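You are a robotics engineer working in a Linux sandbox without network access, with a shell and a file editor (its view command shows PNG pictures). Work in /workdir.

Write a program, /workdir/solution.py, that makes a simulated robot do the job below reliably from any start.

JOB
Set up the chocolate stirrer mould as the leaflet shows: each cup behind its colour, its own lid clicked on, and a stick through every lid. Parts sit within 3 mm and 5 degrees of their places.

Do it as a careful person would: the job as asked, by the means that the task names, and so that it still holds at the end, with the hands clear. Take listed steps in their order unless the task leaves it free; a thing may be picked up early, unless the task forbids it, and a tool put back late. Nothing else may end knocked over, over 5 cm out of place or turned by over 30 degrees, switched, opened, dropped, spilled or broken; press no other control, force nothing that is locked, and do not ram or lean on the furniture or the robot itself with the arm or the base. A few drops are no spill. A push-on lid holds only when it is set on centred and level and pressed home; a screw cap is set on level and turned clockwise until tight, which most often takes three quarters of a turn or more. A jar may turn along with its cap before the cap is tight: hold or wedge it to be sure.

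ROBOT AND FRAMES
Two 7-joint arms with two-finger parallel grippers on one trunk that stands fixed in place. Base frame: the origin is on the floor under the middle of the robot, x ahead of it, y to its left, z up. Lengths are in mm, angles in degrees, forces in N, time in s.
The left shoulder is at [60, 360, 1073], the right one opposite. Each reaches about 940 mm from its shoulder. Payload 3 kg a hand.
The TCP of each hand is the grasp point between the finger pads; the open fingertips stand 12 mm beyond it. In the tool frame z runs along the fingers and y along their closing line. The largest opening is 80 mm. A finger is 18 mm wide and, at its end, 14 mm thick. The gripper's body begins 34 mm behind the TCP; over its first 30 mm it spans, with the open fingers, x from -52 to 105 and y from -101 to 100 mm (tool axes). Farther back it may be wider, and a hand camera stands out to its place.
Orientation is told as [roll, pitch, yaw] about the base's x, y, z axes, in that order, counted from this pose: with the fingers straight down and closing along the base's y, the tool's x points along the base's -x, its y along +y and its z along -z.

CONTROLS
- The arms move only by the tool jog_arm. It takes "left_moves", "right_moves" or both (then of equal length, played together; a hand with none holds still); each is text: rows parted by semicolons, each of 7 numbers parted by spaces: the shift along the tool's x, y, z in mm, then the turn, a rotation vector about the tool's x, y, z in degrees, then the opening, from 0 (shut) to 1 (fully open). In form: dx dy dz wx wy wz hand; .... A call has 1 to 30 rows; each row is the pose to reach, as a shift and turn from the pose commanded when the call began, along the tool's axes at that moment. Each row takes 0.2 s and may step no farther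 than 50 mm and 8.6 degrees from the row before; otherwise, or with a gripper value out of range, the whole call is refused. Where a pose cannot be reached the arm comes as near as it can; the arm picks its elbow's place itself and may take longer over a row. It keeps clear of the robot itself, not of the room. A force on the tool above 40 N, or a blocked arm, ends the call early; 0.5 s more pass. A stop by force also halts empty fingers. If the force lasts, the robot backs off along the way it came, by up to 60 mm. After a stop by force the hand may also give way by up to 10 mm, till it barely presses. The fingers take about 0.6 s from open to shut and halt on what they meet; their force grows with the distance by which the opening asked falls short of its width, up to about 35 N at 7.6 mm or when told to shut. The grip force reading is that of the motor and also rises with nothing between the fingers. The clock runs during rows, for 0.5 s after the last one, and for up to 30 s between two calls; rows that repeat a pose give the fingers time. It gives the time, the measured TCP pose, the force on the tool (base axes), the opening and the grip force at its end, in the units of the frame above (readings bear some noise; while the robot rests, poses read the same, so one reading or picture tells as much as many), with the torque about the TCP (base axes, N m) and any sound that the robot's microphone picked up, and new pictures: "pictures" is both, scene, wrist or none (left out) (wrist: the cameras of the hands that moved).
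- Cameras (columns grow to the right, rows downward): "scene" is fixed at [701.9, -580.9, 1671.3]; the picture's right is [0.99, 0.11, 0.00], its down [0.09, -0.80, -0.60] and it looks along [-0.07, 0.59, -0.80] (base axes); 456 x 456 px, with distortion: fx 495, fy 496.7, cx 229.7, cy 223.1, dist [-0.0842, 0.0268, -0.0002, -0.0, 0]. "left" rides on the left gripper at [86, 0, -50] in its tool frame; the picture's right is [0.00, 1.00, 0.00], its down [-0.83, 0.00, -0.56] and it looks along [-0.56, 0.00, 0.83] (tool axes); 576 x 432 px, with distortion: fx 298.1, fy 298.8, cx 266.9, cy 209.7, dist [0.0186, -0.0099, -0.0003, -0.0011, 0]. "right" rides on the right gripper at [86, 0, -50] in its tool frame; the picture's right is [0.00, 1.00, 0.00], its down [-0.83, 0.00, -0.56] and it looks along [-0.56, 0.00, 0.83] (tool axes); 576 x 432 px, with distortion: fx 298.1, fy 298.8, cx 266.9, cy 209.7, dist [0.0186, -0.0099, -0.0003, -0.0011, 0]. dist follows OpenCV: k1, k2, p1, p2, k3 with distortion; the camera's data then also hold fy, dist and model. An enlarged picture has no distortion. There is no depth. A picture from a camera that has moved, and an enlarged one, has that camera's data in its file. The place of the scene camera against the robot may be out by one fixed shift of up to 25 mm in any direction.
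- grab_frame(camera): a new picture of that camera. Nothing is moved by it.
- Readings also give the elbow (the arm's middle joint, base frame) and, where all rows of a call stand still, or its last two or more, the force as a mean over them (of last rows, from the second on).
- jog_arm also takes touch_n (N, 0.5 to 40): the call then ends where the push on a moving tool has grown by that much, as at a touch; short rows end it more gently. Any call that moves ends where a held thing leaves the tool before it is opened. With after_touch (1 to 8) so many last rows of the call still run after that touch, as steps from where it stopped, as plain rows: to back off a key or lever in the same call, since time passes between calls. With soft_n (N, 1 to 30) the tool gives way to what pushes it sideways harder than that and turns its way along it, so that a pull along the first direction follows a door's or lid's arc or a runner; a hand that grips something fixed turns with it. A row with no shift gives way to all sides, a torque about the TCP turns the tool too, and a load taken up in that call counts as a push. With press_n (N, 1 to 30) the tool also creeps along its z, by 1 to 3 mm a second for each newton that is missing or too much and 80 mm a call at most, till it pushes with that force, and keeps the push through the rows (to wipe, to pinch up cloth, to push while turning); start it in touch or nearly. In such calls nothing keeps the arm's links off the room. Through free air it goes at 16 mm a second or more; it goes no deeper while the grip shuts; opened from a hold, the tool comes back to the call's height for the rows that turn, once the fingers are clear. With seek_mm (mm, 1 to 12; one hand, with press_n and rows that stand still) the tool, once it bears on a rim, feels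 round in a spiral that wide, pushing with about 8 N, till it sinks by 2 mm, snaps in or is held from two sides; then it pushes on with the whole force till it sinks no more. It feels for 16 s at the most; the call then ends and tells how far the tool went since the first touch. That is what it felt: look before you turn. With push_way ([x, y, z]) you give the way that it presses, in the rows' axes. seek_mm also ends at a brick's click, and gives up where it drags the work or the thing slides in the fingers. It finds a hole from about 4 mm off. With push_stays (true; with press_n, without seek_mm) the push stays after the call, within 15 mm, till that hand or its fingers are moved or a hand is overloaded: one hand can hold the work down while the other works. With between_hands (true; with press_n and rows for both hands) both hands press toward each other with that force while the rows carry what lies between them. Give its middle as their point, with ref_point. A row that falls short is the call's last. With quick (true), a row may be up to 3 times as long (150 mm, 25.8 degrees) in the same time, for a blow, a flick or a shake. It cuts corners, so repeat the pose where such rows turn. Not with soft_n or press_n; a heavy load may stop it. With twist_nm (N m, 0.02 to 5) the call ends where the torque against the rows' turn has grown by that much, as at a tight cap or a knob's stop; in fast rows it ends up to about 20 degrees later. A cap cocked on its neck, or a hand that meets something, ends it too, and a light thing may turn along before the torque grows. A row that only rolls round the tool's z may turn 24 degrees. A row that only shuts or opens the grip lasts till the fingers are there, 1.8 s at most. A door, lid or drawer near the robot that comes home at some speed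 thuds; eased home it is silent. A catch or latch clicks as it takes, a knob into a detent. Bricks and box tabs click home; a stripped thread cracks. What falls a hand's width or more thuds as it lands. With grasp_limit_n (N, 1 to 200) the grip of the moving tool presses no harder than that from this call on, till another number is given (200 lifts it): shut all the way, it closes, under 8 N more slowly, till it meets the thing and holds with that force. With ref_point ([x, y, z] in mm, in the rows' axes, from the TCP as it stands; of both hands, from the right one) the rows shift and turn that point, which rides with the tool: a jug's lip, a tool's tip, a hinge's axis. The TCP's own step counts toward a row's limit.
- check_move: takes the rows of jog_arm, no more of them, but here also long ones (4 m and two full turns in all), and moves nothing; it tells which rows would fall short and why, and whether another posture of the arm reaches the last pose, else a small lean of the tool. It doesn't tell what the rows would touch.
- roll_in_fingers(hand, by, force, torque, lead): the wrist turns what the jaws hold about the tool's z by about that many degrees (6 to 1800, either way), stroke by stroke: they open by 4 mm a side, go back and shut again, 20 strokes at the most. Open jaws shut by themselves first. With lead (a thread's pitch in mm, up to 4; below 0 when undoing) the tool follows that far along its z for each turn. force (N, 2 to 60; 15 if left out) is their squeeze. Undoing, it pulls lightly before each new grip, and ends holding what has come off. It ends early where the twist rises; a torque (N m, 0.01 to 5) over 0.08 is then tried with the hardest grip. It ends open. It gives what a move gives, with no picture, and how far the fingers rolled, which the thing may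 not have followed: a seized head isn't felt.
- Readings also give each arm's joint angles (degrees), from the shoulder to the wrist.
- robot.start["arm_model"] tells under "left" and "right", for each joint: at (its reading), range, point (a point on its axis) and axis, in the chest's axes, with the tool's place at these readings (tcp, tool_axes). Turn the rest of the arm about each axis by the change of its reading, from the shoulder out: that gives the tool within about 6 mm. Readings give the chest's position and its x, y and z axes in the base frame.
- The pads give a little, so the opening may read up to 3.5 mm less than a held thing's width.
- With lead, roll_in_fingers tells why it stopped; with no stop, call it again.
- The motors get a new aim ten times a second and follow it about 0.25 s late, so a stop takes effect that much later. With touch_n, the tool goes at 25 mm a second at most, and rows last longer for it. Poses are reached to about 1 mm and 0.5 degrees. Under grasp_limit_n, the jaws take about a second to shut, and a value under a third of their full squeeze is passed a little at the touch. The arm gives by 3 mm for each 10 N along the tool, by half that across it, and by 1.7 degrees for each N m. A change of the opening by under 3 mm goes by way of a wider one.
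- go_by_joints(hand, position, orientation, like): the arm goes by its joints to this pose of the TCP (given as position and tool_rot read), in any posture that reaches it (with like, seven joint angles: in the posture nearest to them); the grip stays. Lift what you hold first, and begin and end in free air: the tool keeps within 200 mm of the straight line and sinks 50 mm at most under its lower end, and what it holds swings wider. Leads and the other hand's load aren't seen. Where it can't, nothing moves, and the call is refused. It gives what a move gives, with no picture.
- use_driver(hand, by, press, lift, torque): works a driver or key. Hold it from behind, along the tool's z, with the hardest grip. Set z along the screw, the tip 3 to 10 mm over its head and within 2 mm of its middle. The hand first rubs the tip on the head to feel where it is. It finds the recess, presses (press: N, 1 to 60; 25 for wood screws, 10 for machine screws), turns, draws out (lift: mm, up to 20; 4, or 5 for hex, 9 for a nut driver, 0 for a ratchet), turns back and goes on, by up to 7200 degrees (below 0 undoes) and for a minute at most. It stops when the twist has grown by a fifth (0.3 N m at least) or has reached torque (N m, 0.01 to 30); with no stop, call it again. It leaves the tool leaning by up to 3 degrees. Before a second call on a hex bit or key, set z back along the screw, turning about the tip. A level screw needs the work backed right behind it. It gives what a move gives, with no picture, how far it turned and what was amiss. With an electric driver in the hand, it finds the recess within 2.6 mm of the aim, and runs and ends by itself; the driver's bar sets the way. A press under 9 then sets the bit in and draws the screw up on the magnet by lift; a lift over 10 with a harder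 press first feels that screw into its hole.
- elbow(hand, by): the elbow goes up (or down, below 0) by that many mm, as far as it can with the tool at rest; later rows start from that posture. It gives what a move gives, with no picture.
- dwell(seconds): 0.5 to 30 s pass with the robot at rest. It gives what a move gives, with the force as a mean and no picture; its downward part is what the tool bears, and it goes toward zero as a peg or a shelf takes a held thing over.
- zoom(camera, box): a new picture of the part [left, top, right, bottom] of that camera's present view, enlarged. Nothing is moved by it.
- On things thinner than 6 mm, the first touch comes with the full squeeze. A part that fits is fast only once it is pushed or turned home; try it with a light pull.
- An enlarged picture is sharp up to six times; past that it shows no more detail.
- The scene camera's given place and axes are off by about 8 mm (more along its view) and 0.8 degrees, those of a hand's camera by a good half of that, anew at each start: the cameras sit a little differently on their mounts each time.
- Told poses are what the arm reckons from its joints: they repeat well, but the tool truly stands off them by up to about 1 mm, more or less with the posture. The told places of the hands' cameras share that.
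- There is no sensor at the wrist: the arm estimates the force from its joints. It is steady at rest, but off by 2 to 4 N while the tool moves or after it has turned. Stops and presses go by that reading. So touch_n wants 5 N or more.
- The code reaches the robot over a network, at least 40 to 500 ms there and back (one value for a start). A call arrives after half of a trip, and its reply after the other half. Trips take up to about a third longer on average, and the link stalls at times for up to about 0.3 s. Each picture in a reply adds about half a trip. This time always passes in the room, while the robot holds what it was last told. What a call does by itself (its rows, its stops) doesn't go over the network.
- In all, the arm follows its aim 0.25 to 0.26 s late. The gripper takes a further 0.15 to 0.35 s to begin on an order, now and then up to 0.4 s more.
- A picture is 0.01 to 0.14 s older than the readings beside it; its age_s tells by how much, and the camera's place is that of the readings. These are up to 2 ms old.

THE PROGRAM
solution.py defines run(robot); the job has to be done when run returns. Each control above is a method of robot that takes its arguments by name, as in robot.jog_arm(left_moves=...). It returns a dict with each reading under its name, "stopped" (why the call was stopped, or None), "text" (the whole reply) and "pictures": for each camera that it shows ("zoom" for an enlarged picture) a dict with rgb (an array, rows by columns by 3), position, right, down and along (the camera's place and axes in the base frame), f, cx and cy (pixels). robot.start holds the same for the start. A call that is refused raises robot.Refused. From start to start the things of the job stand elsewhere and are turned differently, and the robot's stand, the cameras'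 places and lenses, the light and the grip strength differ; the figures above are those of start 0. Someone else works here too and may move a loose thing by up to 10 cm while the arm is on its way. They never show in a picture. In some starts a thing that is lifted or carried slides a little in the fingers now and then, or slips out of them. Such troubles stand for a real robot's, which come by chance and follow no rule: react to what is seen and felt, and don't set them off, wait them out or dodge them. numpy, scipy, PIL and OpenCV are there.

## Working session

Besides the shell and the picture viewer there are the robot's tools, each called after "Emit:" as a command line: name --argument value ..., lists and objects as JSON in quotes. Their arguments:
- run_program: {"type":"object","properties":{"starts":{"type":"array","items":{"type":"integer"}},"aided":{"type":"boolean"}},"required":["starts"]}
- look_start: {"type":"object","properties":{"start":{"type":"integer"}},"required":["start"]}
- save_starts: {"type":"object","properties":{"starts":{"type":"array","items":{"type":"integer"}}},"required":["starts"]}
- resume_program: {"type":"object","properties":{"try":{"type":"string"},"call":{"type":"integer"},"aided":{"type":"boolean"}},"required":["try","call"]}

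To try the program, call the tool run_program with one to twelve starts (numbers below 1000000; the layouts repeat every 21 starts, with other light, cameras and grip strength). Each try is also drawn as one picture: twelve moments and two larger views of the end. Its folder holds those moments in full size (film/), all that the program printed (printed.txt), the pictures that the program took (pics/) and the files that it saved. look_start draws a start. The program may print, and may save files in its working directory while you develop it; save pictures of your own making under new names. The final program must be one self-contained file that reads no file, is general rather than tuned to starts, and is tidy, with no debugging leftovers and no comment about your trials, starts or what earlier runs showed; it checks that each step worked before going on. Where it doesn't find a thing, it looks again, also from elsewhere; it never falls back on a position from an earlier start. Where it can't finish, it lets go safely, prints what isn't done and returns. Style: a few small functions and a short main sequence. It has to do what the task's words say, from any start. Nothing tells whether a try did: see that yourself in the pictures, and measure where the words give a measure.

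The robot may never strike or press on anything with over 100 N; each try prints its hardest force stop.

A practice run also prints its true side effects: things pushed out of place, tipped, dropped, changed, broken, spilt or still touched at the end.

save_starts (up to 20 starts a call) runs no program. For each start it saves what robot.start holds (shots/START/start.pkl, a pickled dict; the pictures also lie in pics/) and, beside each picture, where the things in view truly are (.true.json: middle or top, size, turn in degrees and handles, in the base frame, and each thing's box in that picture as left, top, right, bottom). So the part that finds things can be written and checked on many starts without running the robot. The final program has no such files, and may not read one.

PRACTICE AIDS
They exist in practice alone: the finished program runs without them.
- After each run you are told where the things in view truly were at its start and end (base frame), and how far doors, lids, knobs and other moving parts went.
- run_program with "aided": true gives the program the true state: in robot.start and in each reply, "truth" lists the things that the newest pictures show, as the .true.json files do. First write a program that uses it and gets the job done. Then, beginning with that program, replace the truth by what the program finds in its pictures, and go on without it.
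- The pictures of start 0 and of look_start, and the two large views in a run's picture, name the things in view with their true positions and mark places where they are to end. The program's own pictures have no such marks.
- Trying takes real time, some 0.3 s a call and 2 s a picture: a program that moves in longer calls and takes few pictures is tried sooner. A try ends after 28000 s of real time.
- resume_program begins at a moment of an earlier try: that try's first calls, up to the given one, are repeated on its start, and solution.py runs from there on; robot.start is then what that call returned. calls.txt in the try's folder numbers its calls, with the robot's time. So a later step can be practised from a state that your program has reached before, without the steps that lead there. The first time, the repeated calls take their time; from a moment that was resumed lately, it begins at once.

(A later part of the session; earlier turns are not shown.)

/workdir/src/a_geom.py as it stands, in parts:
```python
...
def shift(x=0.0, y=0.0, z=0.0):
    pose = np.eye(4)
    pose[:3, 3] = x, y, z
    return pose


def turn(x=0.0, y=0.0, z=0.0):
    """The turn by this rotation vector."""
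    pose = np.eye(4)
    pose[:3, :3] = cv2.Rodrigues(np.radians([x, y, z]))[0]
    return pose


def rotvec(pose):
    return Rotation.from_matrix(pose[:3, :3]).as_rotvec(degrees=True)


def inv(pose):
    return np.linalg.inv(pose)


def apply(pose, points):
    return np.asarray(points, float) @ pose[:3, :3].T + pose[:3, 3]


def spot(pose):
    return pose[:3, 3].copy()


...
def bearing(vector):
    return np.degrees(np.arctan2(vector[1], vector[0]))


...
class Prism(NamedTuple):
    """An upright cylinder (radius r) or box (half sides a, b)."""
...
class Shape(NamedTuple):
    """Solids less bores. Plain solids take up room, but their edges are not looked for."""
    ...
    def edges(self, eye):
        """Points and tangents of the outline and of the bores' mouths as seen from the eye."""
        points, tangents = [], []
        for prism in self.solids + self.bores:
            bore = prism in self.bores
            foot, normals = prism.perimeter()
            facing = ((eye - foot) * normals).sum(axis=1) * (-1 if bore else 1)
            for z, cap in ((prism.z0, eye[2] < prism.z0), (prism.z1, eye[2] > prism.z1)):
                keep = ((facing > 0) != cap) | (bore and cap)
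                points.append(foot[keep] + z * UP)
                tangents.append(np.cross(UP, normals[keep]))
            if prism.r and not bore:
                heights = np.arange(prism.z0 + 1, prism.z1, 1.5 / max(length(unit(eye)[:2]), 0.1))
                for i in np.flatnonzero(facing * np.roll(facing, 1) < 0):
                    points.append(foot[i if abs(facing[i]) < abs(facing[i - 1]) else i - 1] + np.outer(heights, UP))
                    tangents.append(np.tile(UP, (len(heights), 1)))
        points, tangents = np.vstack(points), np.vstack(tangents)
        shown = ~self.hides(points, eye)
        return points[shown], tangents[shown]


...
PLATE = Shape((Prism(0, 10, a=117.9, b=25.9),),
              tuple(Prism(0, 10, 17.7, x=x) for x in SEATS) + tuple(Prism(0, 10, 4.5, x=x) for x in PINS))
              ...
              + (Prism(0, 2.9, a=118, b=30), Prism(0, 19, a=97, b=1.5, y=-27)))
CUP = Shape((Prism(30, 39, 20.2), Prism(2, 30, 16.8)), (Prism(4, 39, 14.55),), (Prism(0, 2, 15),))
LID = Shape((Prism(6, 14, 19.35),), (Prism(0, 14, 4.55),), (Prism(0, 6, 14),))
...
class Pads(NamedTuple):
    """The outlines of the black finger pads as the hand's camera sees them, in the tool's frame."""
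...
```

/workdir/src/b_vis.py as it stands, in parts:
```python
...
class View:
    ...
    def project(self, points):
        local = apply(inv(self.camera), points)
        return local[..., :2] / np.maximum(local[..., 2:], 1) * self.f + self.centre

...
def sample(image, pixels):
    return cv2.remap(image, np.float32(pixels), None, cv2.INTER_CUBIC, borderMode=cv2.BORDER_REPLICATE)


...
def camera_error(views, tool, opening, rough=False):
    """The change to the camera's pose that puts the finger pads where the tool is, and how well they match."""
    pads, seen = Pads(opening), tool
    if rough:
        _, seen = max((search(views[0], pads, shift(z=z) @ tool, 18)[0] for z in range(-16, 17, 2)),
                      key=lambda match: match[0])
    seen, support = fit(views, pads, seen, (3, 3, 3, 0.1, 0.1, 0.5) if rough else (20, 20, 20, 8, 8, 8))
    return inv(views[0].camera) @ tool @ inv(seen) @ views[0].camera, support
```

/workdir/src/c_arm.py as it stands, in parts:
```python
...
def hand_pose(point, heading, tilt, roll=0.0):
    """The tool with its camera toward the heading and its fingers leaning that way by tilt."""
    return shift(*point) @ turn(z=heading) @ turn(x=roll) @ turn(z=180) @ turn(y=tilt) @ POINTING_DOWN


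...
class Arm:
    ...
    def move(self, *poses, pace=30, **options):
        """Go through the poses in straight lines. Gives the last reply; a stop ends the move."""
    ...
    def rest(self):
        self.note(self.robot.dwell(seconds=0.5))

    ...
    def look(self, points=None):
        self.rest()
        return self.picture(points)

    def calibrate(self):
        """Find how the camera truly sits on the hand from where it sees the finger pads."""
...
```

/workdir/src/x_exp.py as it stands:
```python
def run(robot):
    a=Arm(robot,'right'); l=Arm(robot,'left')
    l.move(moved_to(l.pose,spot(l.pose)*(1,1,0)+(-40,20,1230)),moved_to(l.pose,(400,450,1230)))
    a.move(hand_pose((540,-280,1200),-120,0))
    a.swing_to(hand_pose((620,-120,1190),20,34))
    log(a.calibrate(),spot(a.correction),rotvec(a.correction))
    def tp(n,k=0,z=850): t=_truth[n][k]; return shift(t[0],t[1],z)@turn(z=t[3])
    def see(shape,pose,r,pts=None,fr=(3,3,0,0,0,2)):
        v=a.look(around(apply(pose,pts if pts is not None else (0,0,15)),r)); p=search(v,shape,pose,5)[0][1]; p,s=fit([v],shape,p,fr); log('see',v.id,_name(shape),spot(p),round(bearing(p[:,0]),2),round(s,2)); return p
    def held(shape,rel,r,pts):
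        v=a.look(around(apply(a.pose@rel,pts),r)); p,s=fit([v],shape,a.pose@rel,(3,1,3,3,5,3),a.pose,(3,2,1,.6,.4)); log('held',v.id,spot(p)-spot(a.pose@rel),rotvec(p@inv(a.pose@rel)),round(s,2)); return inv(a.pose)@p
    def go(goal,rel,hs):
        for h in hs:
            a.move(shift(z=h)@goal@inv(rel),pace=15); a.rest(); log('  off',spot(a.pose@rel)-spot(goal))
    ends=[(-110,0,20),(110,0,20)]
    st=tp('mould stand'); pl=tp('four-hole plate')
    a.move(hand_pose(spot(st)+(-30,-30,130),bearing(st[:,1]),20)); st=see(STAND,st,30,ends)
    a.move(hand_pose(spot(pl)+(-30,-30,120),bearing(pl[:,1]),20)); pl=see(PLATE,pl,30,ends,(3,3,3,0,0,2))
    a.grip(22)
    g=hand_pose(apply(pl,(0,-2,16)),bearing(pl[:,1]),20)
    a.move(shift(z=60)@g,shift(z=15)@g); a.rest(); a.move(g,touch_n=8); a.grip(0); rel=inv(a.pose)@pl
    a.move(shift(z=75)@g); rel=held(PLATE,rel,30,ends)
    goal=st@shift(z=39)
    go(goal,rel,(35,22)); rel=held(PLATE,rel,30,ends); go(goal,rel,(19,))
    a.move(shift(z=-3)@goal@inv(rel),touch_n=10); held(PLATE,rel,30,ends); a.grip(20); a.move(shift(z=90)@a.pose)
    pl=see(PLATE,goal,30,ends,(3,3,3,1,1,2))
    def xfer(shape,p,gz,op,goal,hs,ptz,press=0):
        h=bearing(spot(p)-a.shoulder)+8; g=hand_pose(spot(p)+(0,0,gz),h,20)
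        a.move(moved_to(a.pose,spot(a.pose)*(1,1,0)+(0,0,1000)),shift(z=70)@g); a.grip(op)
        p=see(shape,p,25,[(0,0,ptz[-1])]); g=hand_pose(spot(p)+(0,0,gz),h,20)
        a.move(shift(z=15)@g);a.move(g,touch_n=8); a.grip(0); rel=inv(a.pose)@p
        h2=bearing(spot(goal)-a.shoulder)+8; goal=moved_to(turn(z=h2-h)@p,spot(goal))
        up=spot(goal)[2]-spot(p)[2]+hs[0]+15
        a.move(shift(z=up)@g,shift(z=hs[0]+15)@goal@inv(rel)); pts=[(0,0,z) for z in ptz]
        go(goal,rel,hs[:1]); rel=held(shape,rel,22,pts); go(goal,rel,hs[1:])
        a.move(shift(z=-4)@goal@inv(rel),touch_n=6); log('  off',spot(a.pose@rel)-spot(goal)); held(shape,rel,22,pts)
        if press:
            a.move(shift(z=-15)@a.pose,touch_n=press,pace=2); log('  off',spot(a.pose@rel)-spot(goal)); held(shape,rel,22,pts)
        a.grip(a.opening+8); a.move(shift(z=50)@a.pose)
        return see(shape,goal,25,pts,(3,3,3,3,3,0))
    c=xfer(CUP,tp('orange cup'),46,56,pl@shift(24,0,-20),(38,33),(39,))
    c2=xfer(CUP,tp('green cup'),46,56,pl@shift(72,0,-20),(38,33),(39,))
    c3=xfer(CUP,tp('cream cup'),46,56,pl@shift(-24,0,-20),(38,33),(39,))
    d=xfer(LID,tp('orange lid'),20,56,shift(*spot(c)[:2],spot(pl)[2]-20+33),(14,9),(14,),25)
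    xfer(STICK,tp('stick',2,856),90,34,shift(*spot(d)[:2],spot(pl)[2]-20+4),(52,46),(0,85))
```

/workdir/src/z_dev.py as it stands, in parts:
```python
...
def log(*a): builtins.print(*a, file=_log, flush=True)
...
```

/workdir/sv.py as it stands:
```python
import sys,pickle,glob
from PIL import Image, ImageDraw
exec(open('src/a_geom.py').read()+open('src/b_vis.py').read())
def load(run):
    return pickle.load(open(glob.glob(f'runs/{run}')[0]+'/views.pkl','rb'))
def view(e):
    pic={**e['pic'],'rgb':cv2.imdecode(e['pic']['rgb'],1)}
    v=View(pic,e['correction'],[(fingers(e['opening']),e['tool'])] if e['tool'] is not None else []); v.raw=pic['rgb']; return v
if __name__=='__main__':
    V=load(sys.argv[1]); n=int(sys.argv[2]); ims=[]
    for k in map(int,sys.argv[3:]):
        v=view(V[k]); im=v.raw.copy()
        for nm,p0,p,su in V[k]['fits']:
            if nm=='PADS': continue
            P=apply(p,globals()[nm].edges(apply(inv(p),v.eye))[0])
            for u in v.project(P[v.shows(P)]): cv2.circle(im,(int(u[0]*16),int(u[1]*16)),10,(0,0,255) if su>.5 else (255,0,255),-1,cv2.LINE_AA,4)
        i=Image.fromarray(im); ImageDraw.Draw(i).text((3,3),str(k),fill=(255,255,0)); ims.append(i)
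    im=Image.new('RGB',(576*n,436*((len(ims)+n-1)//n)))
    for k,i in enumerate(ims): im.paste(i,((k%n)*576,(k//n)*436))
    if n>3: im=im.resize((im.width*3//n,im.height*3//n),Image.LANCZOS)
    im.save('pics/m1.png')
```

```bash
cd /workdir; d=$(ls -d runs/*|tail -1); grep -v "^   #.*\]  $" $d/log.txt | sed 's/ q \[[^]]*\]//' | cut -c1-260
```

```text
False [-4.4  0.4 -9.8] [-0.  -0.  -0.4]
see 5 STAND [726.7  -5.9 850. ] -45.32 0.78
see 6 PLATE [654.6 -54.5 849.3] -44.87 0.97
      TRUTH four-hole plate [(597.0, -23.0, 855.0, -45.0, 0)]
   #17 jog t 22.9 [653.9, -56.0, 874.4] [0.0, 19.9, -134.9] F [0.0, 0.7, 1.4] op 22.4 {'touch_n': 8} {'stopped': "stopped in row 1 (right hand): the force on the tool changed by as much as was asked; the commanded pose now lies on the row's line, as far along 
      TRUTH four-hole plate [(597.0, -24.0, 855.0, -45.0, 0)]
      TRUTH four-hole plate [(598.0, -24.0, 855.0, -45.0, 0)]
held 7 [0.8 1.1 0.7] [-0.4  0.9 -0.7] 0.22
  off [ 0.2  0.3 35.3]
  off [-0.1  0.5 22.3]
held 8 [-0.1 -0.3 -0.4] [ 1.6 -0.2 -0.5] 0.31
  off [-0.3 -0.8 18.8]
   #30 jog t 35.9 [725.2, -7.3, 911.0] [1.3, 19.4, -133.7] F [1.8, -1.1, -0.5] op 0.0 {'touch_n': 10} 
held 9 [-0.7 -0.1  0.1] [-0.4 -0.3  0.6] 0.33
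see 10 PLATE [722.3  -2.6 887.8] -45.51 0.38
see 11 CUP [ 618.5 -148.8  850. ] 0.01 0.58
   #42 jog t 48.8 [618.9, -148.5, 895.9] [-0.1, 20.0, -151.1] F [-0.3, 0.3, 0.3] op 56.0 {'touch_n': 8} 
      TRUTH orange cup [(617.0, -149.0, 870.0, 0, 0)]
      TRUTH orange cup [(737.0, -19.0, 940.0, 0, 1)]
      TRUTH orange cup [(737.0, -19.0, 926.0, 0, 0)]
      TRUTH orange cup [(737.0, -19.0, 925.0, 0, 0)]
  off [ 0.4 -0.1 37.9]
held 12 [-1.2 -1.  -0.1] [-1.1  1.4  0.2] 0.65
      TRUTH orange cup [(738.0, -19.0, 920.0, 0, 2)]
  off [-0.   0.2 32.5]
   #51 jog t 59.9 [738.8, -19.8, 909.8] [0.0, 21.9, -145.6] F [-0.9, 1.5, 0.3] op 38.8 {'touch_n': 6} 
      TRUTH orange cup [(738.0, -19.0, 883.0, 0, 2)]
  off [-0.4 -0.7 -3.8]
      TRUTH orange cup [(738.0, -19.0, 884.0, 0, 2)]
held 13 [-0.2 -1.  -0.4] [-1.1  0.1 -0.1] 0.69
      TRUTH orange cup [(741.0, -17.0, 876.0, 0, 0)]
see 14 CUP [743.1 -16.6 868.4] 5.77 0.44
see 15 CUP [472.7   9.1 850. ] -0.01 0.63
   #63 jog t 73.0 [472.6, 8.9, 896.2] [0.0, 19.9, -130.6] F [1.1, -0.4, 0.2] op 55.8 {'touch_n': 8} 
      TRUTH green cup [(471.0, 8.0, 870.0, 0, 0)]
      TRUTH green cup [(771.0, -53.0, 940.0, 0, 1)]
      TRUTH green cup [(771.0, -54.0, 924.0, 0, 0)]
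  off [ 0.5 -0.4 37.6]
held 16 [-2.  -1.5  0.2] [-1.2  2.7 -0. ] 0.71
      TRUTH green cup [(772.0, -52.0, 920.0, 0, 3)]
  off [-0.1  0.2 32.9]
   #72 jog t 85.9 [772.5, -52.9, 910.4] [0.1, 22.9, -149.3] F [-1.1, -2.3, 4.5] op 39.8 {'touch_n': 6} 
      TRUTH green cup [(772.0, -52.0, 884.0, 0, 3)]
  off [ 0.2  0.9 -2.7]
held 17 [-0.5 -0.8 -2. ] [-1.1 -0.9  0. ] 0.7
      TRUTH mould stand [(726.0, -7.0, 878.0, -46.0, 0)]
      TRUTH orange cup [(742.0, -19.0, 877.0, 0, 4)]
      TRUTH green cup [(774.0, -53.0, 876.0, 0, 0)]
      TRUTH orange cup [(742.0, -18.0, 876.0, 0, 0)]
see 18 CUP [777.7 -52.3 869.5] -18.61 0.52
see 19 CUP [490.5  85.  850. ] -0.02 0.63
   #84 jog t 98.9 [491.1, 84.6, 895.8] [0.0, 20.1, -126.0] F [-0.7, -0.1, 1.1] op 55.8 {'touch_n': 8} 
      TRUTH cream cup [(489.0, 84.0, 870.0, 0, 0)]
      TRUTH cream cup [(703.0, 13.0, 941.0, 0, 0)]
      TRUTH cream cup [(704.0, 14.0, 926.0, 0, 0)]
  off [ 0.5  0.4 38. ]
held 20 [-0.8 -1.7 -0. ] [-0.9  0.8 -0.1] 0.71
      TRUTH cream cup [(703.0, 15.0, 921.0, 0, 1)]
  off [-1.  -0.2 33.1]
   #93 jog t 110.6 [705.4, 15.5, 910.3] [-0.1, 20.8, -141.5] F [3.7, 0.0, 1.0] op 39.8 {'touch_n': 6} 
      TRUTH cream cup [(704.0, 16.0, 884.0, 0, 1)]
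      TRUTH orange cup [(741.0, -17.0, 877.0, 0, 1)]
  off [-0.4  0.4 -3.5]
      TRUTH orange cup [(741.0, -18.0, 877.0, 0, 1)]
held 21 [-0.3 -0.1 -0.7] [ 0.3  0.6 -0. ] 0.75
      TRUTH cream cup [(708.0, 18.0, 876.0, 0, 0)]
      TRUTH orange cup [(743.0, -19.0, 876.0, 0, 0)]
see 22 CUP [709.   17.7 868.4] -15.94 0.48
see 23 LID [ 683.  -184.7  850. ] 0.05 0.61
   #105 jog t 122.9 [682.7, -185.1, 868.6] [-0.4, 19.8, -156.3] F [-0.6, 0.6, -0.8] op 55.8 {'touch_n': 8} 
      TRUTH orange lid [(741.0, -17.0, 937.0, 0, 0)]
      TRUTH orange lid [(741.0, -16.0, 922.0, 0, 0)]
  off [-0.3  0.5 14.6]
held 24 [-0.6 -0.8 -1.9] [-1.   0.1 -0. ] 0.85
      TRUTH orange lid [(743.0, -16.0, 918.0, 0, 1)]
      TRUTH orange lid [(743.0, -16.0, 919.0, 0, 1)]
  off [ 0.5 -0.3  8.9]
   #114 jog t 133.1 [743.0, -16.5, 917.4] [-1.3, 20.6, -145.6] F [-1.6, -0.3, 0.7] op 37.4 {'touch_n': 6} 
      TRUTH orange lid [(742.0, -16.0, 906.0, 0, 1)]
  off [-0.4  0.2 -4. ]
held 25 [ 0.1 -0.5  0.3] [ 0.1 -0.2  0.1] 0.85
   #117 jog t 136.5 [743.6, -14.6, 913.1] [-1.6, 21.0, -145.7] F [0.0, 1.0, 10.7] op 37.4 {'touch_n': 25} 
      TRUTH orange cup [(743.0, -18.0, 877.0, 0, 4)]
      TRUTH orange lid [(742.0, -14.0, 902.0, 0, 5)]
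  off [ 0.2  2.3 -8.3]
      TRUTH orange cup [(744.0, -18.0, 876.0, 0, 0)]
      TRUTH orange lid [(744.0, -17.0, 899.0, 0, 7)]
held 26 [0.5 0.7 0.3] [ 5.2 -4.   0.1] 0.88
      TRUTH orange cup [(744.0, -17.0, 876.0, 0, 0)]
      TRUTH orange lid [(744.0, -17.0, 898.0, 0, 0)]
see 27 LID [746.9 -14.6 897.1] 10.95 0.7
see 28 STICK [554.5 123.4 856. ] 0.07 0.79
   #129 jog t 149.4 [554.3, 122.7, 946.9] [-0.3, 19.9, -127.7] F [0.4, 0.4, 0.2] op 34.0 {'touch_n': 8} 
      TRUTH stick [(617.0, 125.0, 901.0, 0, 0), (553.0, 123.0, 901.0, 0, 0)]
      TRUTH stick [(583.0, 130.0, 901.0, 0, 3), (631.0, 110.0, 901.0, 0, 3), (745.0, -15.0, 984.0, 0, 0), (610.0, 69.0, 901.0, 0, 4)]
      TRUTH stick block [(599.0, 99.0, 864.0, -23.0, 0)]
      TRUTH stick [(745.0, -15.0, 969.0, 0, 1)]
  off [-0.3  0.1 52.5]
held 29 [-1.6 -1.2 -2.5] [ 0.3 -0.1 -0.6] 1.0
      TRUTH stick [(747.0, -13.0, 965.0, 0, 0)]
      TRUTH stick [(746.0, -13.0, 965.0, 0, 0)]
  off [ 0.1  0.  45.7]
   #138 jog t 160.7 [748.7, -11.7, 994.8] [0.0, 19.6, -144.8] F [0.3, -1.1, 0.9] op 12.8 {'touch_n': 6} {'stopped': "stopped in row 2 (right hand): the force on the tool changed by as much as was asked; the commanded pose now lies on the row's line, as far alo
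      TRUTH stick [(746.0, -12.0, 949.0, 0, 0)]
      TRUTH orange lid [(744.0, -17.0, 897.0, 0, 0)]
  off [-0.2  1.  29.6]
      TRUTH stick [(746.0, -13.0, 949.0, 0, 0)]
held 30 [-0.5 -0.2 -0.4] [ 0.   0.  -0.6] 1.0
      TRUTH stick [(739.0, -55.0, 878.0, 0, 119)]
      TRUTH stick [(733.0, -61.0, 873.0, 0, 112)]
see 31 STICK [752.4 -11.2 870.5] -17.7 0.44
cpu 3.614940516
```

```bash
cd /workdir; python3 sv.py 006* 4 3 4 5 6 11 12 20 24 25 28 29 30
```

```text
(no output)
```

View /workdir/pics/m1.png

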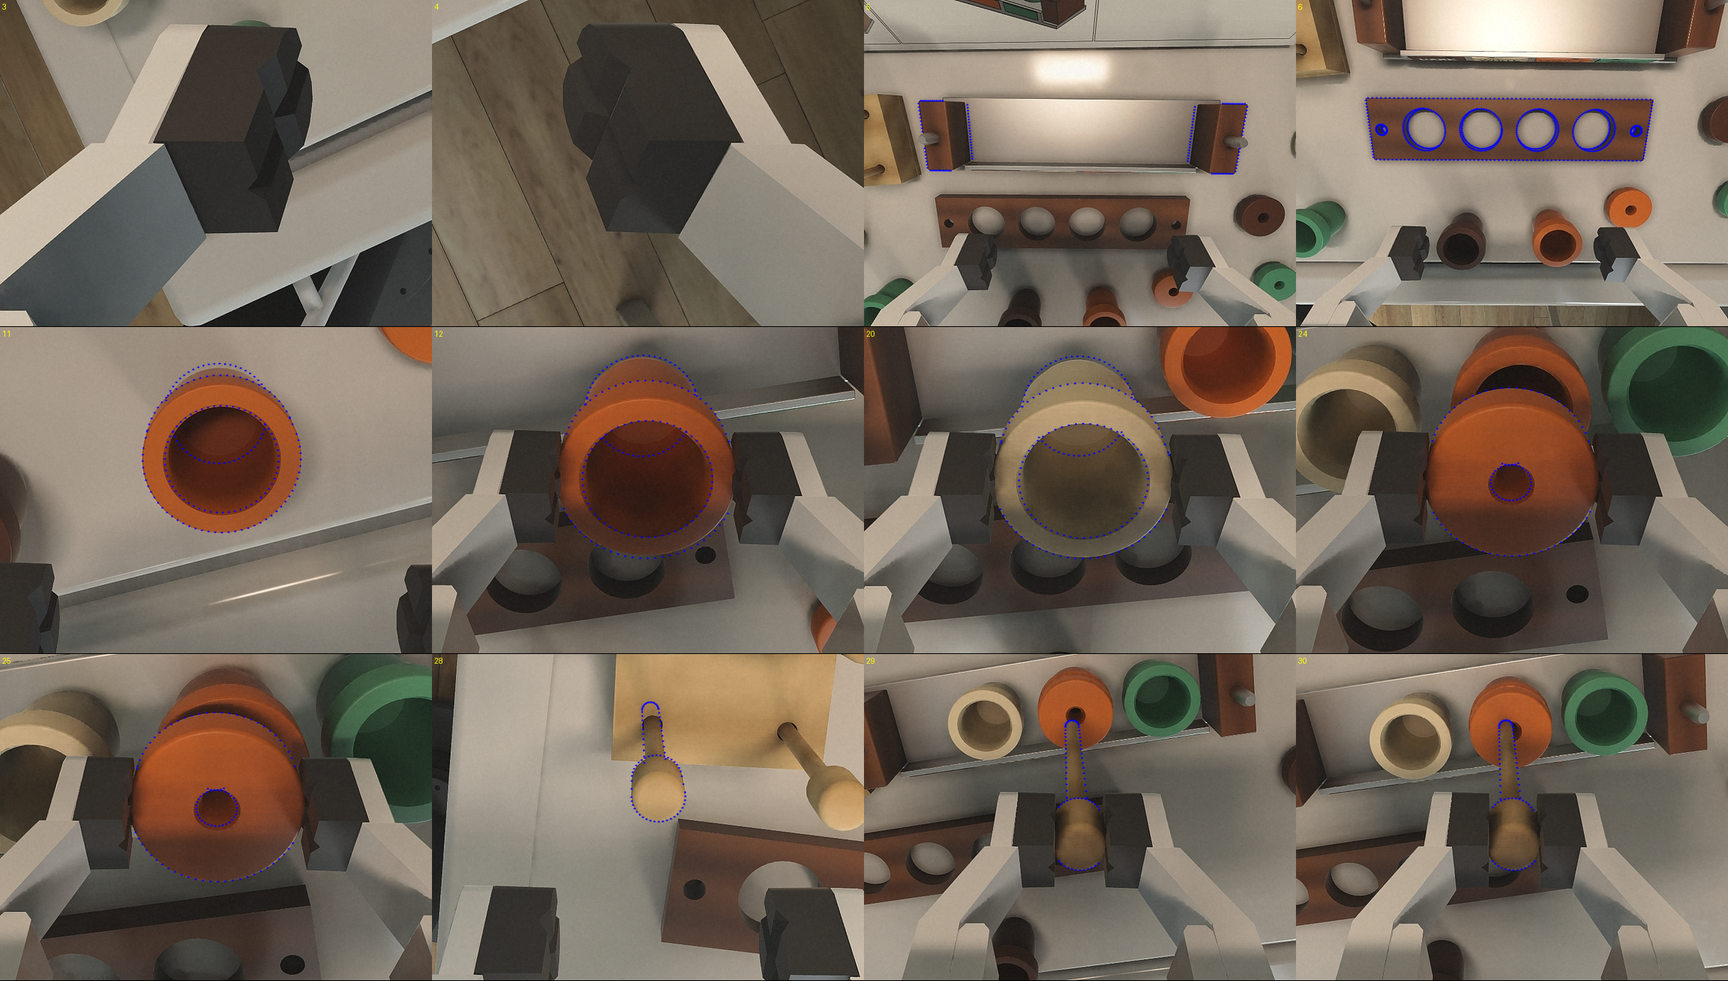

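```bash
cd /workdir; python3 - <<'E'
s=open('src/b_vis.py').read()
s=s.replace("""    pads, seen = Pads(opening), tool
""","""    pads, seen = Pads(opening), tool
    for view in views:
        view.covers.clear()
""")
open('src/b_vis.py','w').write(s)
s=open('src/a_geom.py').read()
s=s.replace("CUP = Shape((Prism(30, 39, 20.2), Prism(2, 30, 16.8)), (Prism(4, 39, 14.55),), (Prism(0, 2, 15),))","CUP = Shape((Prism(30, 39, 20.2),), (Prism(4, 39, 14.55),), (Prism(0, 30, 16.5),))")
s=s.replace("""                keep = ((facing > 0) != cap) | (bore and cap)
""","""                keep = (((facing > 0) != cap) | (bore and cap)) & (not (bore and 0 < z < prism.z1))
""")
open('src/a_geom.py','w').write(s)
s=open('src/x_exp.py').read()
s=s.replace("""    a.move(shift(z=60)@g,shift(z=15)@g); a.rest();""","""    a.move(shift(z=60)@g,shift(z=25)@g); a.look()
    pl=tp('four-hole plate'); g=hand_pose(apply(pl,(0,-2,16)),bearing(pl[:,1]),20); a.move(shift(z=60)@a.pose,shift(z=70)@g); pl=see(PLATE,pl,30,ends,(3,3,3,0,0,2))
    g=hand_pose(apply(pl,(0,-2,16)),bearing(pl[:,1]),20); a.move(shift(z=15)@g);""")
s=s.replace("a.move(shift(z=up)@g,shift(z=hs[0]+15)@goal@inv(rel))","a.move(shift(z=up+20)@g,shift(z=hs[0]+35)@goal@inv(rel))")
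s=s.replace("""    d=xfer(LID""","""    xfer(LID,tp('green lid'),20,56,shift(*spot(c2)[:2],spot(pl)[2]-20+33),(14,9),(14,),35)
    d=xfer(LID""")
s=s.replace("log(a.calibrate(),spot(a.correction),rotvec(a.correction))","log(a.calibrate(),spot(a.correction),rotvec(a.correction)*10)")
open('src/x_exp.py','w').write(s)
E
cat src/a_geom.py src/b_vis.py src/c_arm.py src/x_exp.py src/z_dev.py > solution.py
```

```text
(no output)
```

Emit:
run_program --starts '[7]' --aided true

```text
start 7: the program ran to its end; ended at 226 s after 173 calls; force stops 0; side effects: none; picture: runs/007_start7/film.png
truly, at the start (base frame, mm): mould stand middle [753.0, -5.0, 878.0], turned -47.0 degrees; four-hole plate middle [666.0, -46.0, 855.0], turned -43.0 degrees; brown mould cup middle [583.0, -77.0, 869.0], turned -44.0 degrees; wooden stirrer stick middle [601.0, 171.0, 901.0], turned -61.0 degrees; cream mould cup middle [467.0, 34.0, 869.0], turned -107.0 degrees; wooden stirrer stick middle [624.0, 129.0, 901.0], turned -61.0 degrees; orange mould cup middle [640.0, -126.0, 869.0], turned -48.0 degrees; wooden stirrer stick middle [562.0, 149.0, 901.0], turned -61.0 degrees; green mould cup middle [523.0, -18.0, 869.0], turned -29.0 degrees; wooden stirrer stick middle [586.0, 107.0, 901.0], turned -61.0 degrees; brown mould lid middle [793.0, -180.0, 857.0], turned -51.0 degrees; cream mould lid middle [899.0, -123.0, 857.0], turned -38.0 degrees; orange mould lid middle [686.0, -174.0, 857.0], turned -49.0 degrees; green mould lid middle [745.0, -272.0, 857.0], turned 168.0 degrees; leaflet middle [816.0, 148.0, 983.0], turned -46.0 degrees; stick block middle [593.0, 139.0, 864.0], turned -61.0 degrees
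truly, at the end (base frame, mm): mould stand middle [736.0, 17.0, 878.0], turned -46.0 degrees; four-hole plate middle [760.0, -9.0, 884.0], turned -49.0 degrees; brown mould cup middle [583.0, -77.0, 869.0], turned -44.0 degrees; wooden stirrer stick middle [601.0, 171.0, 901.0], turned -61.0 degrees; cream mould cup middle [744.0, 8.0, 877.0], turned -123.0 degrees; wooden stirrer stick middle [624.0, 129.0, 901.0], turned -61.0 degrees; orange mould cup middle [776.0, -28.0, 883.0], turned -33.0 degrees; wooden stirrer stick middle [562.0, 149.0, 901.0], turned -61.0 degrees; green mould cup middle [599.0, -148.0, 869.0], turned -36.0 degrees; wooden stirrer stick middle [586.0, 107.0, 901.0], turned -61.0 degrees; brown mould lid middle [793.0, -180.0, 857.0], turned -51.0 degrees; cream mould lid middle [899.0, -123.0, 857.0], turned -38.0 degrees; orange mould lid middle [773.0, -25.0, 904.0], turned -39.0 degrees; green mould lid middle [802.0, -54.0, 909.0], turned -177.0 degrees; leaflet middle [816.0, 148.0, 983.0], turned -46.0 degrees; stick block middle [593.0, 139.0, 864.0], turned -61.0 degrees
```

```bash
cd /workdir; d=$(ls -d runs/*|tail -1); grep -v "^   #.*\]  $" $d/log.txt | sed 's/ q \[[^]]*\]//; s/\.0,/,/g; s/   */ /g' | cut -c1-200
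```

```text
True [-1.6 2.5 3.2] [-1.6 -2.2 -0.5]
 TRUTH mould stand [(734, 19, 878, -47, 0)]
see 5 STAND [756.9 -8. 850. ] -47.32 0.24
see 6 PLATE [665.9 -46.6 849. ] -42.91 0.96
see 8 PLATE [666.1 -46.6 849.4] -42.94 0.98
 #22 jog t 31.9 [665.4, -48.5, 865.4] [-0.1, 19.8, -132.9] F [-0.3, 0.4, -0.4] op 22.0 {'touch_n': 8} 
 TRUTH four-hole plate [(667, -46, 855, -43, 0)]
 TRUTH four-hole plate [(666, -46, 930, -43, 0)]
 TRUTH four-hole plate [(666, -45, 930, -43, 0)]
held 9 [0.5 0.3 0.1] [-0.2 0. 0.1] 0.99
 TRUTH four-hole plate [(757, -8, 930, -47, 1)]
 TRUTH four-hole plate [(757, -8, 931, -47, 1)]
 off [ 0.1 -0.3 36.1]
 TRUTH four-hole plate [(757, -8, 916, -47, 1)]
 off [ 0.1 0.1 21.7]
held 10 [-0.1 -0.1 -0.2] [ 0.1 -0.1 0.1] 0.98
 TRUTH four-hole plate [(757, -8, 914, -48, 0)]
 off [-0.2 0.1 19.3]
 #35 jog t 47.0 [755.8, -10.1, 904.4] [0.5, 19.9, -137.2] F [-1.9, -2.5, 3.5] op 17.0 {'touch_n': 10} 
 TRUTH four-hole plate [(757, -8, 894, -47, 1)]
held 11 [0.2 0.2 0.1] [-0.4 -0.3 -0.1] 0.95
 TRUTH four-hole plate [(758, -6, 883, -48, 10)]
see 12 PLATE [756.6 -8.3 888.5] -47.83 0.32
see 13 CUP [ 639.8 -126.2 850. ] 0.03 0.72
 #47 jog t 61.0 [639.8, -126.9, 896.2] [0.3, 20.2, -149.5] F [0.1, -0.1, 0.6] op 56.0 {'touch_n': 8} 
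 TRUTH orange cup [(640, -126, 870, 0, 0)]
 TRUTH orange cup [(773, -26, 960, 0, 0)]
 TRUTH orange cup [(773, -26, 926, 0, 0)]
 off [-0.1 -0.2 38.1]
held 14 [ 0.4 -0.2 -0.7] [-0.6 0.6 -0.1] 0.79
 TRUTH orange cup [(773, -25, 922, 0, 1)]
 TRUTH orange cup [(773, -25, 921, 0, 1)]
 off [ 0.7 0.4 33.2]
 #56 jog t 72.8 [771.5, -27.2, 937.4] [-0.4, 21.1, -146.5] F [0.3, -0.9, 0.5] op 39.0 {'touch_n': 6} {'stopped': "stopped in row 1 (right hand): the force on the tool changed by as much as was asked; 
 TRUTH four-hole plate [(758, -8, 884, -49, 10)]
 TRUTH orange cup [(772, -26, 911, 0, 0)]
 off [-0.3 -0. 22.2]
held 15 [-0.5 0. 0.1] [ 0.5 1. -0.1] 0.81
 TRUTH four-hole plate [(757, -7, 883, -49, 10)]
 TRUTH orange cup [(773, -26, 882, 0, 10)]
see 16 CUP [775.1 -26.1 864.5] 3.33 0.83
see 17 CUP [523.4 -18.6 850. ] 0.01 0.69
 #68 jog t 86.6 [523.7, -18.6, 895.8] [-0.1, 20.1, -135.3] F [1.3, -0.5, 0.6] op 56.0 {'touch_n': 8} 
 TRUTH green cup [(523, -18, 870, 0, 0)]
 TRUTH green cup [(804, -61, 961, 0, 0)]
 TRUTH green cup [(805, -61, 926, 0, 0)]
 off [ 1. -0.5 39.1]
held 18 [0. 0.1 0.1] [-0.9 0.2 -0. ] 0.77
 TRUTH green cup [(805, -62, 926, 0, 1)]
 off [ 0.3 -0.2 39.1]
 #77 jog t 99.4 [804.4, -62.4, 952.5] [-0.7, 21.1, -150.0] F [0, -0.2, 0.5] op 39.0 {'touch_n': 6} {'stopped': "stopped in row 1 (right hand): the force on the tool changed by as much as was asked; th
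 TRUTH green cup [(804, -61, 926, 0, 1)]
 off [ 0.1 0.1 39.2]
held 19 [-0. -0.2 -0.4] [-0.3 -0. -0. ] 0.8
 TRUTH orange cup [(774, -26, 882, 0, 10)]
 TRUTH green cup [(599, -148, 870, 0, 0)]
 TRUTH green cup [(599, -148, 869, 0, 0)]
see 20 CUP [807.4 -55.4 869.2] -14.62 0.34
see 21 CUP [467.3 33.6 850. ] -0.02 0.68
 #89 jog t 113.8 [466.6, 34.4, 896.5] [0.1, 19.8, -127.9] F [-0.1, 2.1, -1.5] op 56.0 {'touch_n': 8} 
 TRUTH cream cup [(467, 34, 870, 0, 0)]
 TRUTH cream cup [(740, 13, 963, 0, 0)]
 TRUTH cream cup [(740, 9, 926, 0, 0)]
 off [-0.1 -1.2 37.7]
held 22 [-0.6 1. -0.4] [0.8 1.5 0.1] 0.8
 TRUTH cream cup [(740, 10, 922, 0, 2)]
 off [-0.1 0.1 33.5]
 #98 jog t 127.1 [739.5, 9.5, 913.0] [1.6, 21.1, -143.0] F [-0.1, 0.6, 3.0] op 39.2 {'touch_n': 6} 
 TRUTH cream cup [(740, 10, 886, 0, 2)]
 TRUTH orange cup [(773, -26, 882, 0, 10)]
 off [ 0.3 0.2 -2.4]
held 23 [ 0.1 0.1 -0.2] [ 0.1 -0.1 0. ] 0.79
 TRUTH four-hole plate [(758, -8, 884, -49, 11)]
 TRUTH cream cup [(743, 9, 877, 0, 2)]
 TRUTH orange cup [(774, -27, 882, 0, 11)]
 TRUTH four-hole plate [(758, -9, 884, -49, 11)]
 TRUTH orange cup [(774, -27, 883, 0, 11)]
see 24 CUP [742.5 9.4 869.4] -15.58 0.36
see 25 LID [ 744.8 -272.8 850. ] -0.08 0.83
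 #110 jog t 141.3 [744.9, -273, 870.0] [0.2, 20.1, -164.7] F [-0.5, -0.3, -2.0] op 56.2 {'touch_n': 8} 
 TRUTH green lid [(807, -54, 958, 0, 0)]
 TRUTH green lid [(807, -55, 922, 0, 0)]
 TRUTH green lid [(807, -55, 923, 0, 0)]
 off [ 0.1 -0.4 14. ]
held 26 [-0.4 -0.4 -1.2] [-0.3 0.9 -0. ] 0.88
 TRUTH green lid [(807, -55, 919, 0, 1)]
 off [-0.3 -0.3 9. ]
 #119 jog t 153.5 [807.5, -55.9, 926.9] [0.5, 21, -150.0] F [-0.4, 0.3, 0.7] op 36.0 {'touch_n': 6} {'stopped': "stopped in row 1 (right hand): the force on the tool changed by as much as was asked; t
 TRUTH green lid [(808, -55, 914, 0, 1)]
 off [-0.1 -0.5 4.2]
held 27 [0.5 0.2 0.6] [-0.9 -0.4 -0. ] 0.82
 #122 jog t 157.3 [808.2, -55, 926.3] [0.9, 21.7, -149.9] F [0, -0.7, 21.3] op 35.5 {'touch_n': 35} 
 TRUTH green lid [(808, -55, 914, 0, 4)]
 off [0.9 0.4 3.6]
held 28 [-0.1 -0.5 1. ] [-3. 2.2 -0.1] 0.78
 TRUTH green lid [(802, -54, 911, 0, 39)]
see 29 LID [801.8 -54. 901.2] 14.79 0.37
see 30 LID [ 686.4 -174.8 850. ] -0.03 0.69
 #134 jog t 173.0 [687.1, -175.1, 869.3] [-0.2, 20.1, -155.5] F [-0.8, 0.6, 1.4] op 55.5 {'touch_n': 8} 
 TRUTH orange lid [(687, -175, 857, 0, 0)]
 TRUTH orange lid [(775, -26, 958, 0, 0)]
 TRUTH orange lid [(775, -25, 923, 0, 0)]
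 TRUTH orange lid [(775, -26, 923, 0, 0)]
 off [-0.3 0.3 13.9]
held 31 [ 0. -1. -1.5] [-1. 1. 0.] 0.86
 TRUTH orange lid [(776, -24, 919, 0, 1)]
 off [0.5 0.8 8.7]
 #143 jog t 185.8 [775.5, -26, 925.9] [-0.7, 21.3, -147.3] F [1.4, 0.9, 0.1] op 36.0 {'touch_n': 6} {'stopped': "stopped in row 1 (right hand): the force on the tool changed by as much as was asked; t
 TRUTH four-hole plate [(758, -8, 884, -49, 11)]
 TRUTH orange cup [(775, -27, 883, 0, 11)]
 TRUTH orange lid [(775, -25, 914, 0, 1)]
 TRUTH green lid [(802, -54, 911, 0, 41)]
 off [-0.1 -0. 3.5]
held 32 [-0.6 0.4 -0.4] [-0. 0.4 -0.1] 0.89
 #146 jog t 189.5 [775.1, -24.9, 924.5] [0.8, 21.8, -147.1] F [-4, -3.4, 22.2] op 36.0 {'touch_n': 25} 
 TRUTH four-hole plate [(758, -8, 884, -49, 10)]
 TRUTH orange cup [(775, -27, 883, 0, 10)]
 TRUTH orange lid [(775, -24, 912, 0, 2)]
 off [-0.1 0.7 2.1]
 TRUTH four-hole plate [(759, -8, 884, -49, 10)]
held 33 [-0.2 0.3 -0.2] [-0.1 0.2 -0.1] 0.81
 TRUTH mould stand [(736, 17, 878, -46, 0)]
 TRUTH four-hole plate [(760, -9, 884, -49, 10)]
 TRUTH cream cup [(744, 8, 877, 0, 2)]
 TRUTH orange cup [(776, -28, 883, 0, 10)]
 TRUTH orange lid [(773, -25, 904, 0, 10)]
 TRUTH green lid [(802, -54, 909, 0, 37)]
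see 34 LID [776.2 -24.7 899.7] 8.49 0.7
see 35 STICK [562.5 149. 856. ] 0.02 0.74
 #158 jog t 206.0 [572.4, 140.5, 986.9] [0, 20.1, -127.9] F [1.2, -0.2, 1.3] op 34.0 {'touch_n': 8} 
 off [ 0.6 1. 51.5]
held 36 [-0.2 -0.5 -1.4] [-1.3 1.6 -0.8] 0.29
 off [ 0.3 0. 45.9]
 #167 jog t 220.6 [779.2, -38.3, 1000.9] [-0.5, 22.1, -147.3] F [-0.2, 3.8, 0.9] op 0.0 {'touch_n': 6} 
 off [-0.5 0.6 -3.7]
held 37 [3.3 1.1 0.8] [ 0.7 -2.5 0.9] 0.24
see 38 STICK [781. -20. 872.7] -20.3 0.3
cpu 4.051884423
```

```bash
cd /workdir; grep -o "q \[[^]]*\]" runs/007_start7/log.txt | awk 'NR%9==3' | tr '\n' ' '; cat > lf0.py <<'E'
from sv import *
v=view(load('007*')[2])
L=shift(816,148,850)@turn(z=-46)@shift(y=-96)@turn(x=63)
u,w=np.meshgrid(np.arange(-240,240,.5),np.arange(240,-30,-.5))
im=sample(v.raw,v.project(apply(L,np.dstack([u,w,0*u]))))
for x in range(-200,201,50): cv2.line(im,(480+2*x,520),(480+2*x,540),(255,0,0))
for y in range(0,201,50): cv2.line(im,(0,480-2*y),(30,480-2*y),(255,0,0))
s=np.array(Image.open('shots/8/pics/000_scene.png').convert('RGB').crop((110,70,290,250)).resize((540,540),Image.LANCZOS))
Image.fromarray(np.hstack([im,s])).save('pics/m1.png')
E
python3 lf0.py
```

```text
q [91, -18, -63, 121, -32, 37, -154] q [149, -48, -116, 108, -56, 40, -168] q [137, -45, -114, 119, -68, 36, -146] q [136, -40, -99, 129, -64, 38, -147] q [162, -63, -119, 74, -59, 53, -164] q [164, -60, -117, 84, -65, 51, -158] q [163, -66, -114, 71, -65, 59, -163] q [135, -55, -114, 113, -76, 41, -143] q [161, -65, -112, 78, -67, 55, -159] q [156, -78, -91, 78, -86, 71, -158] 
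```

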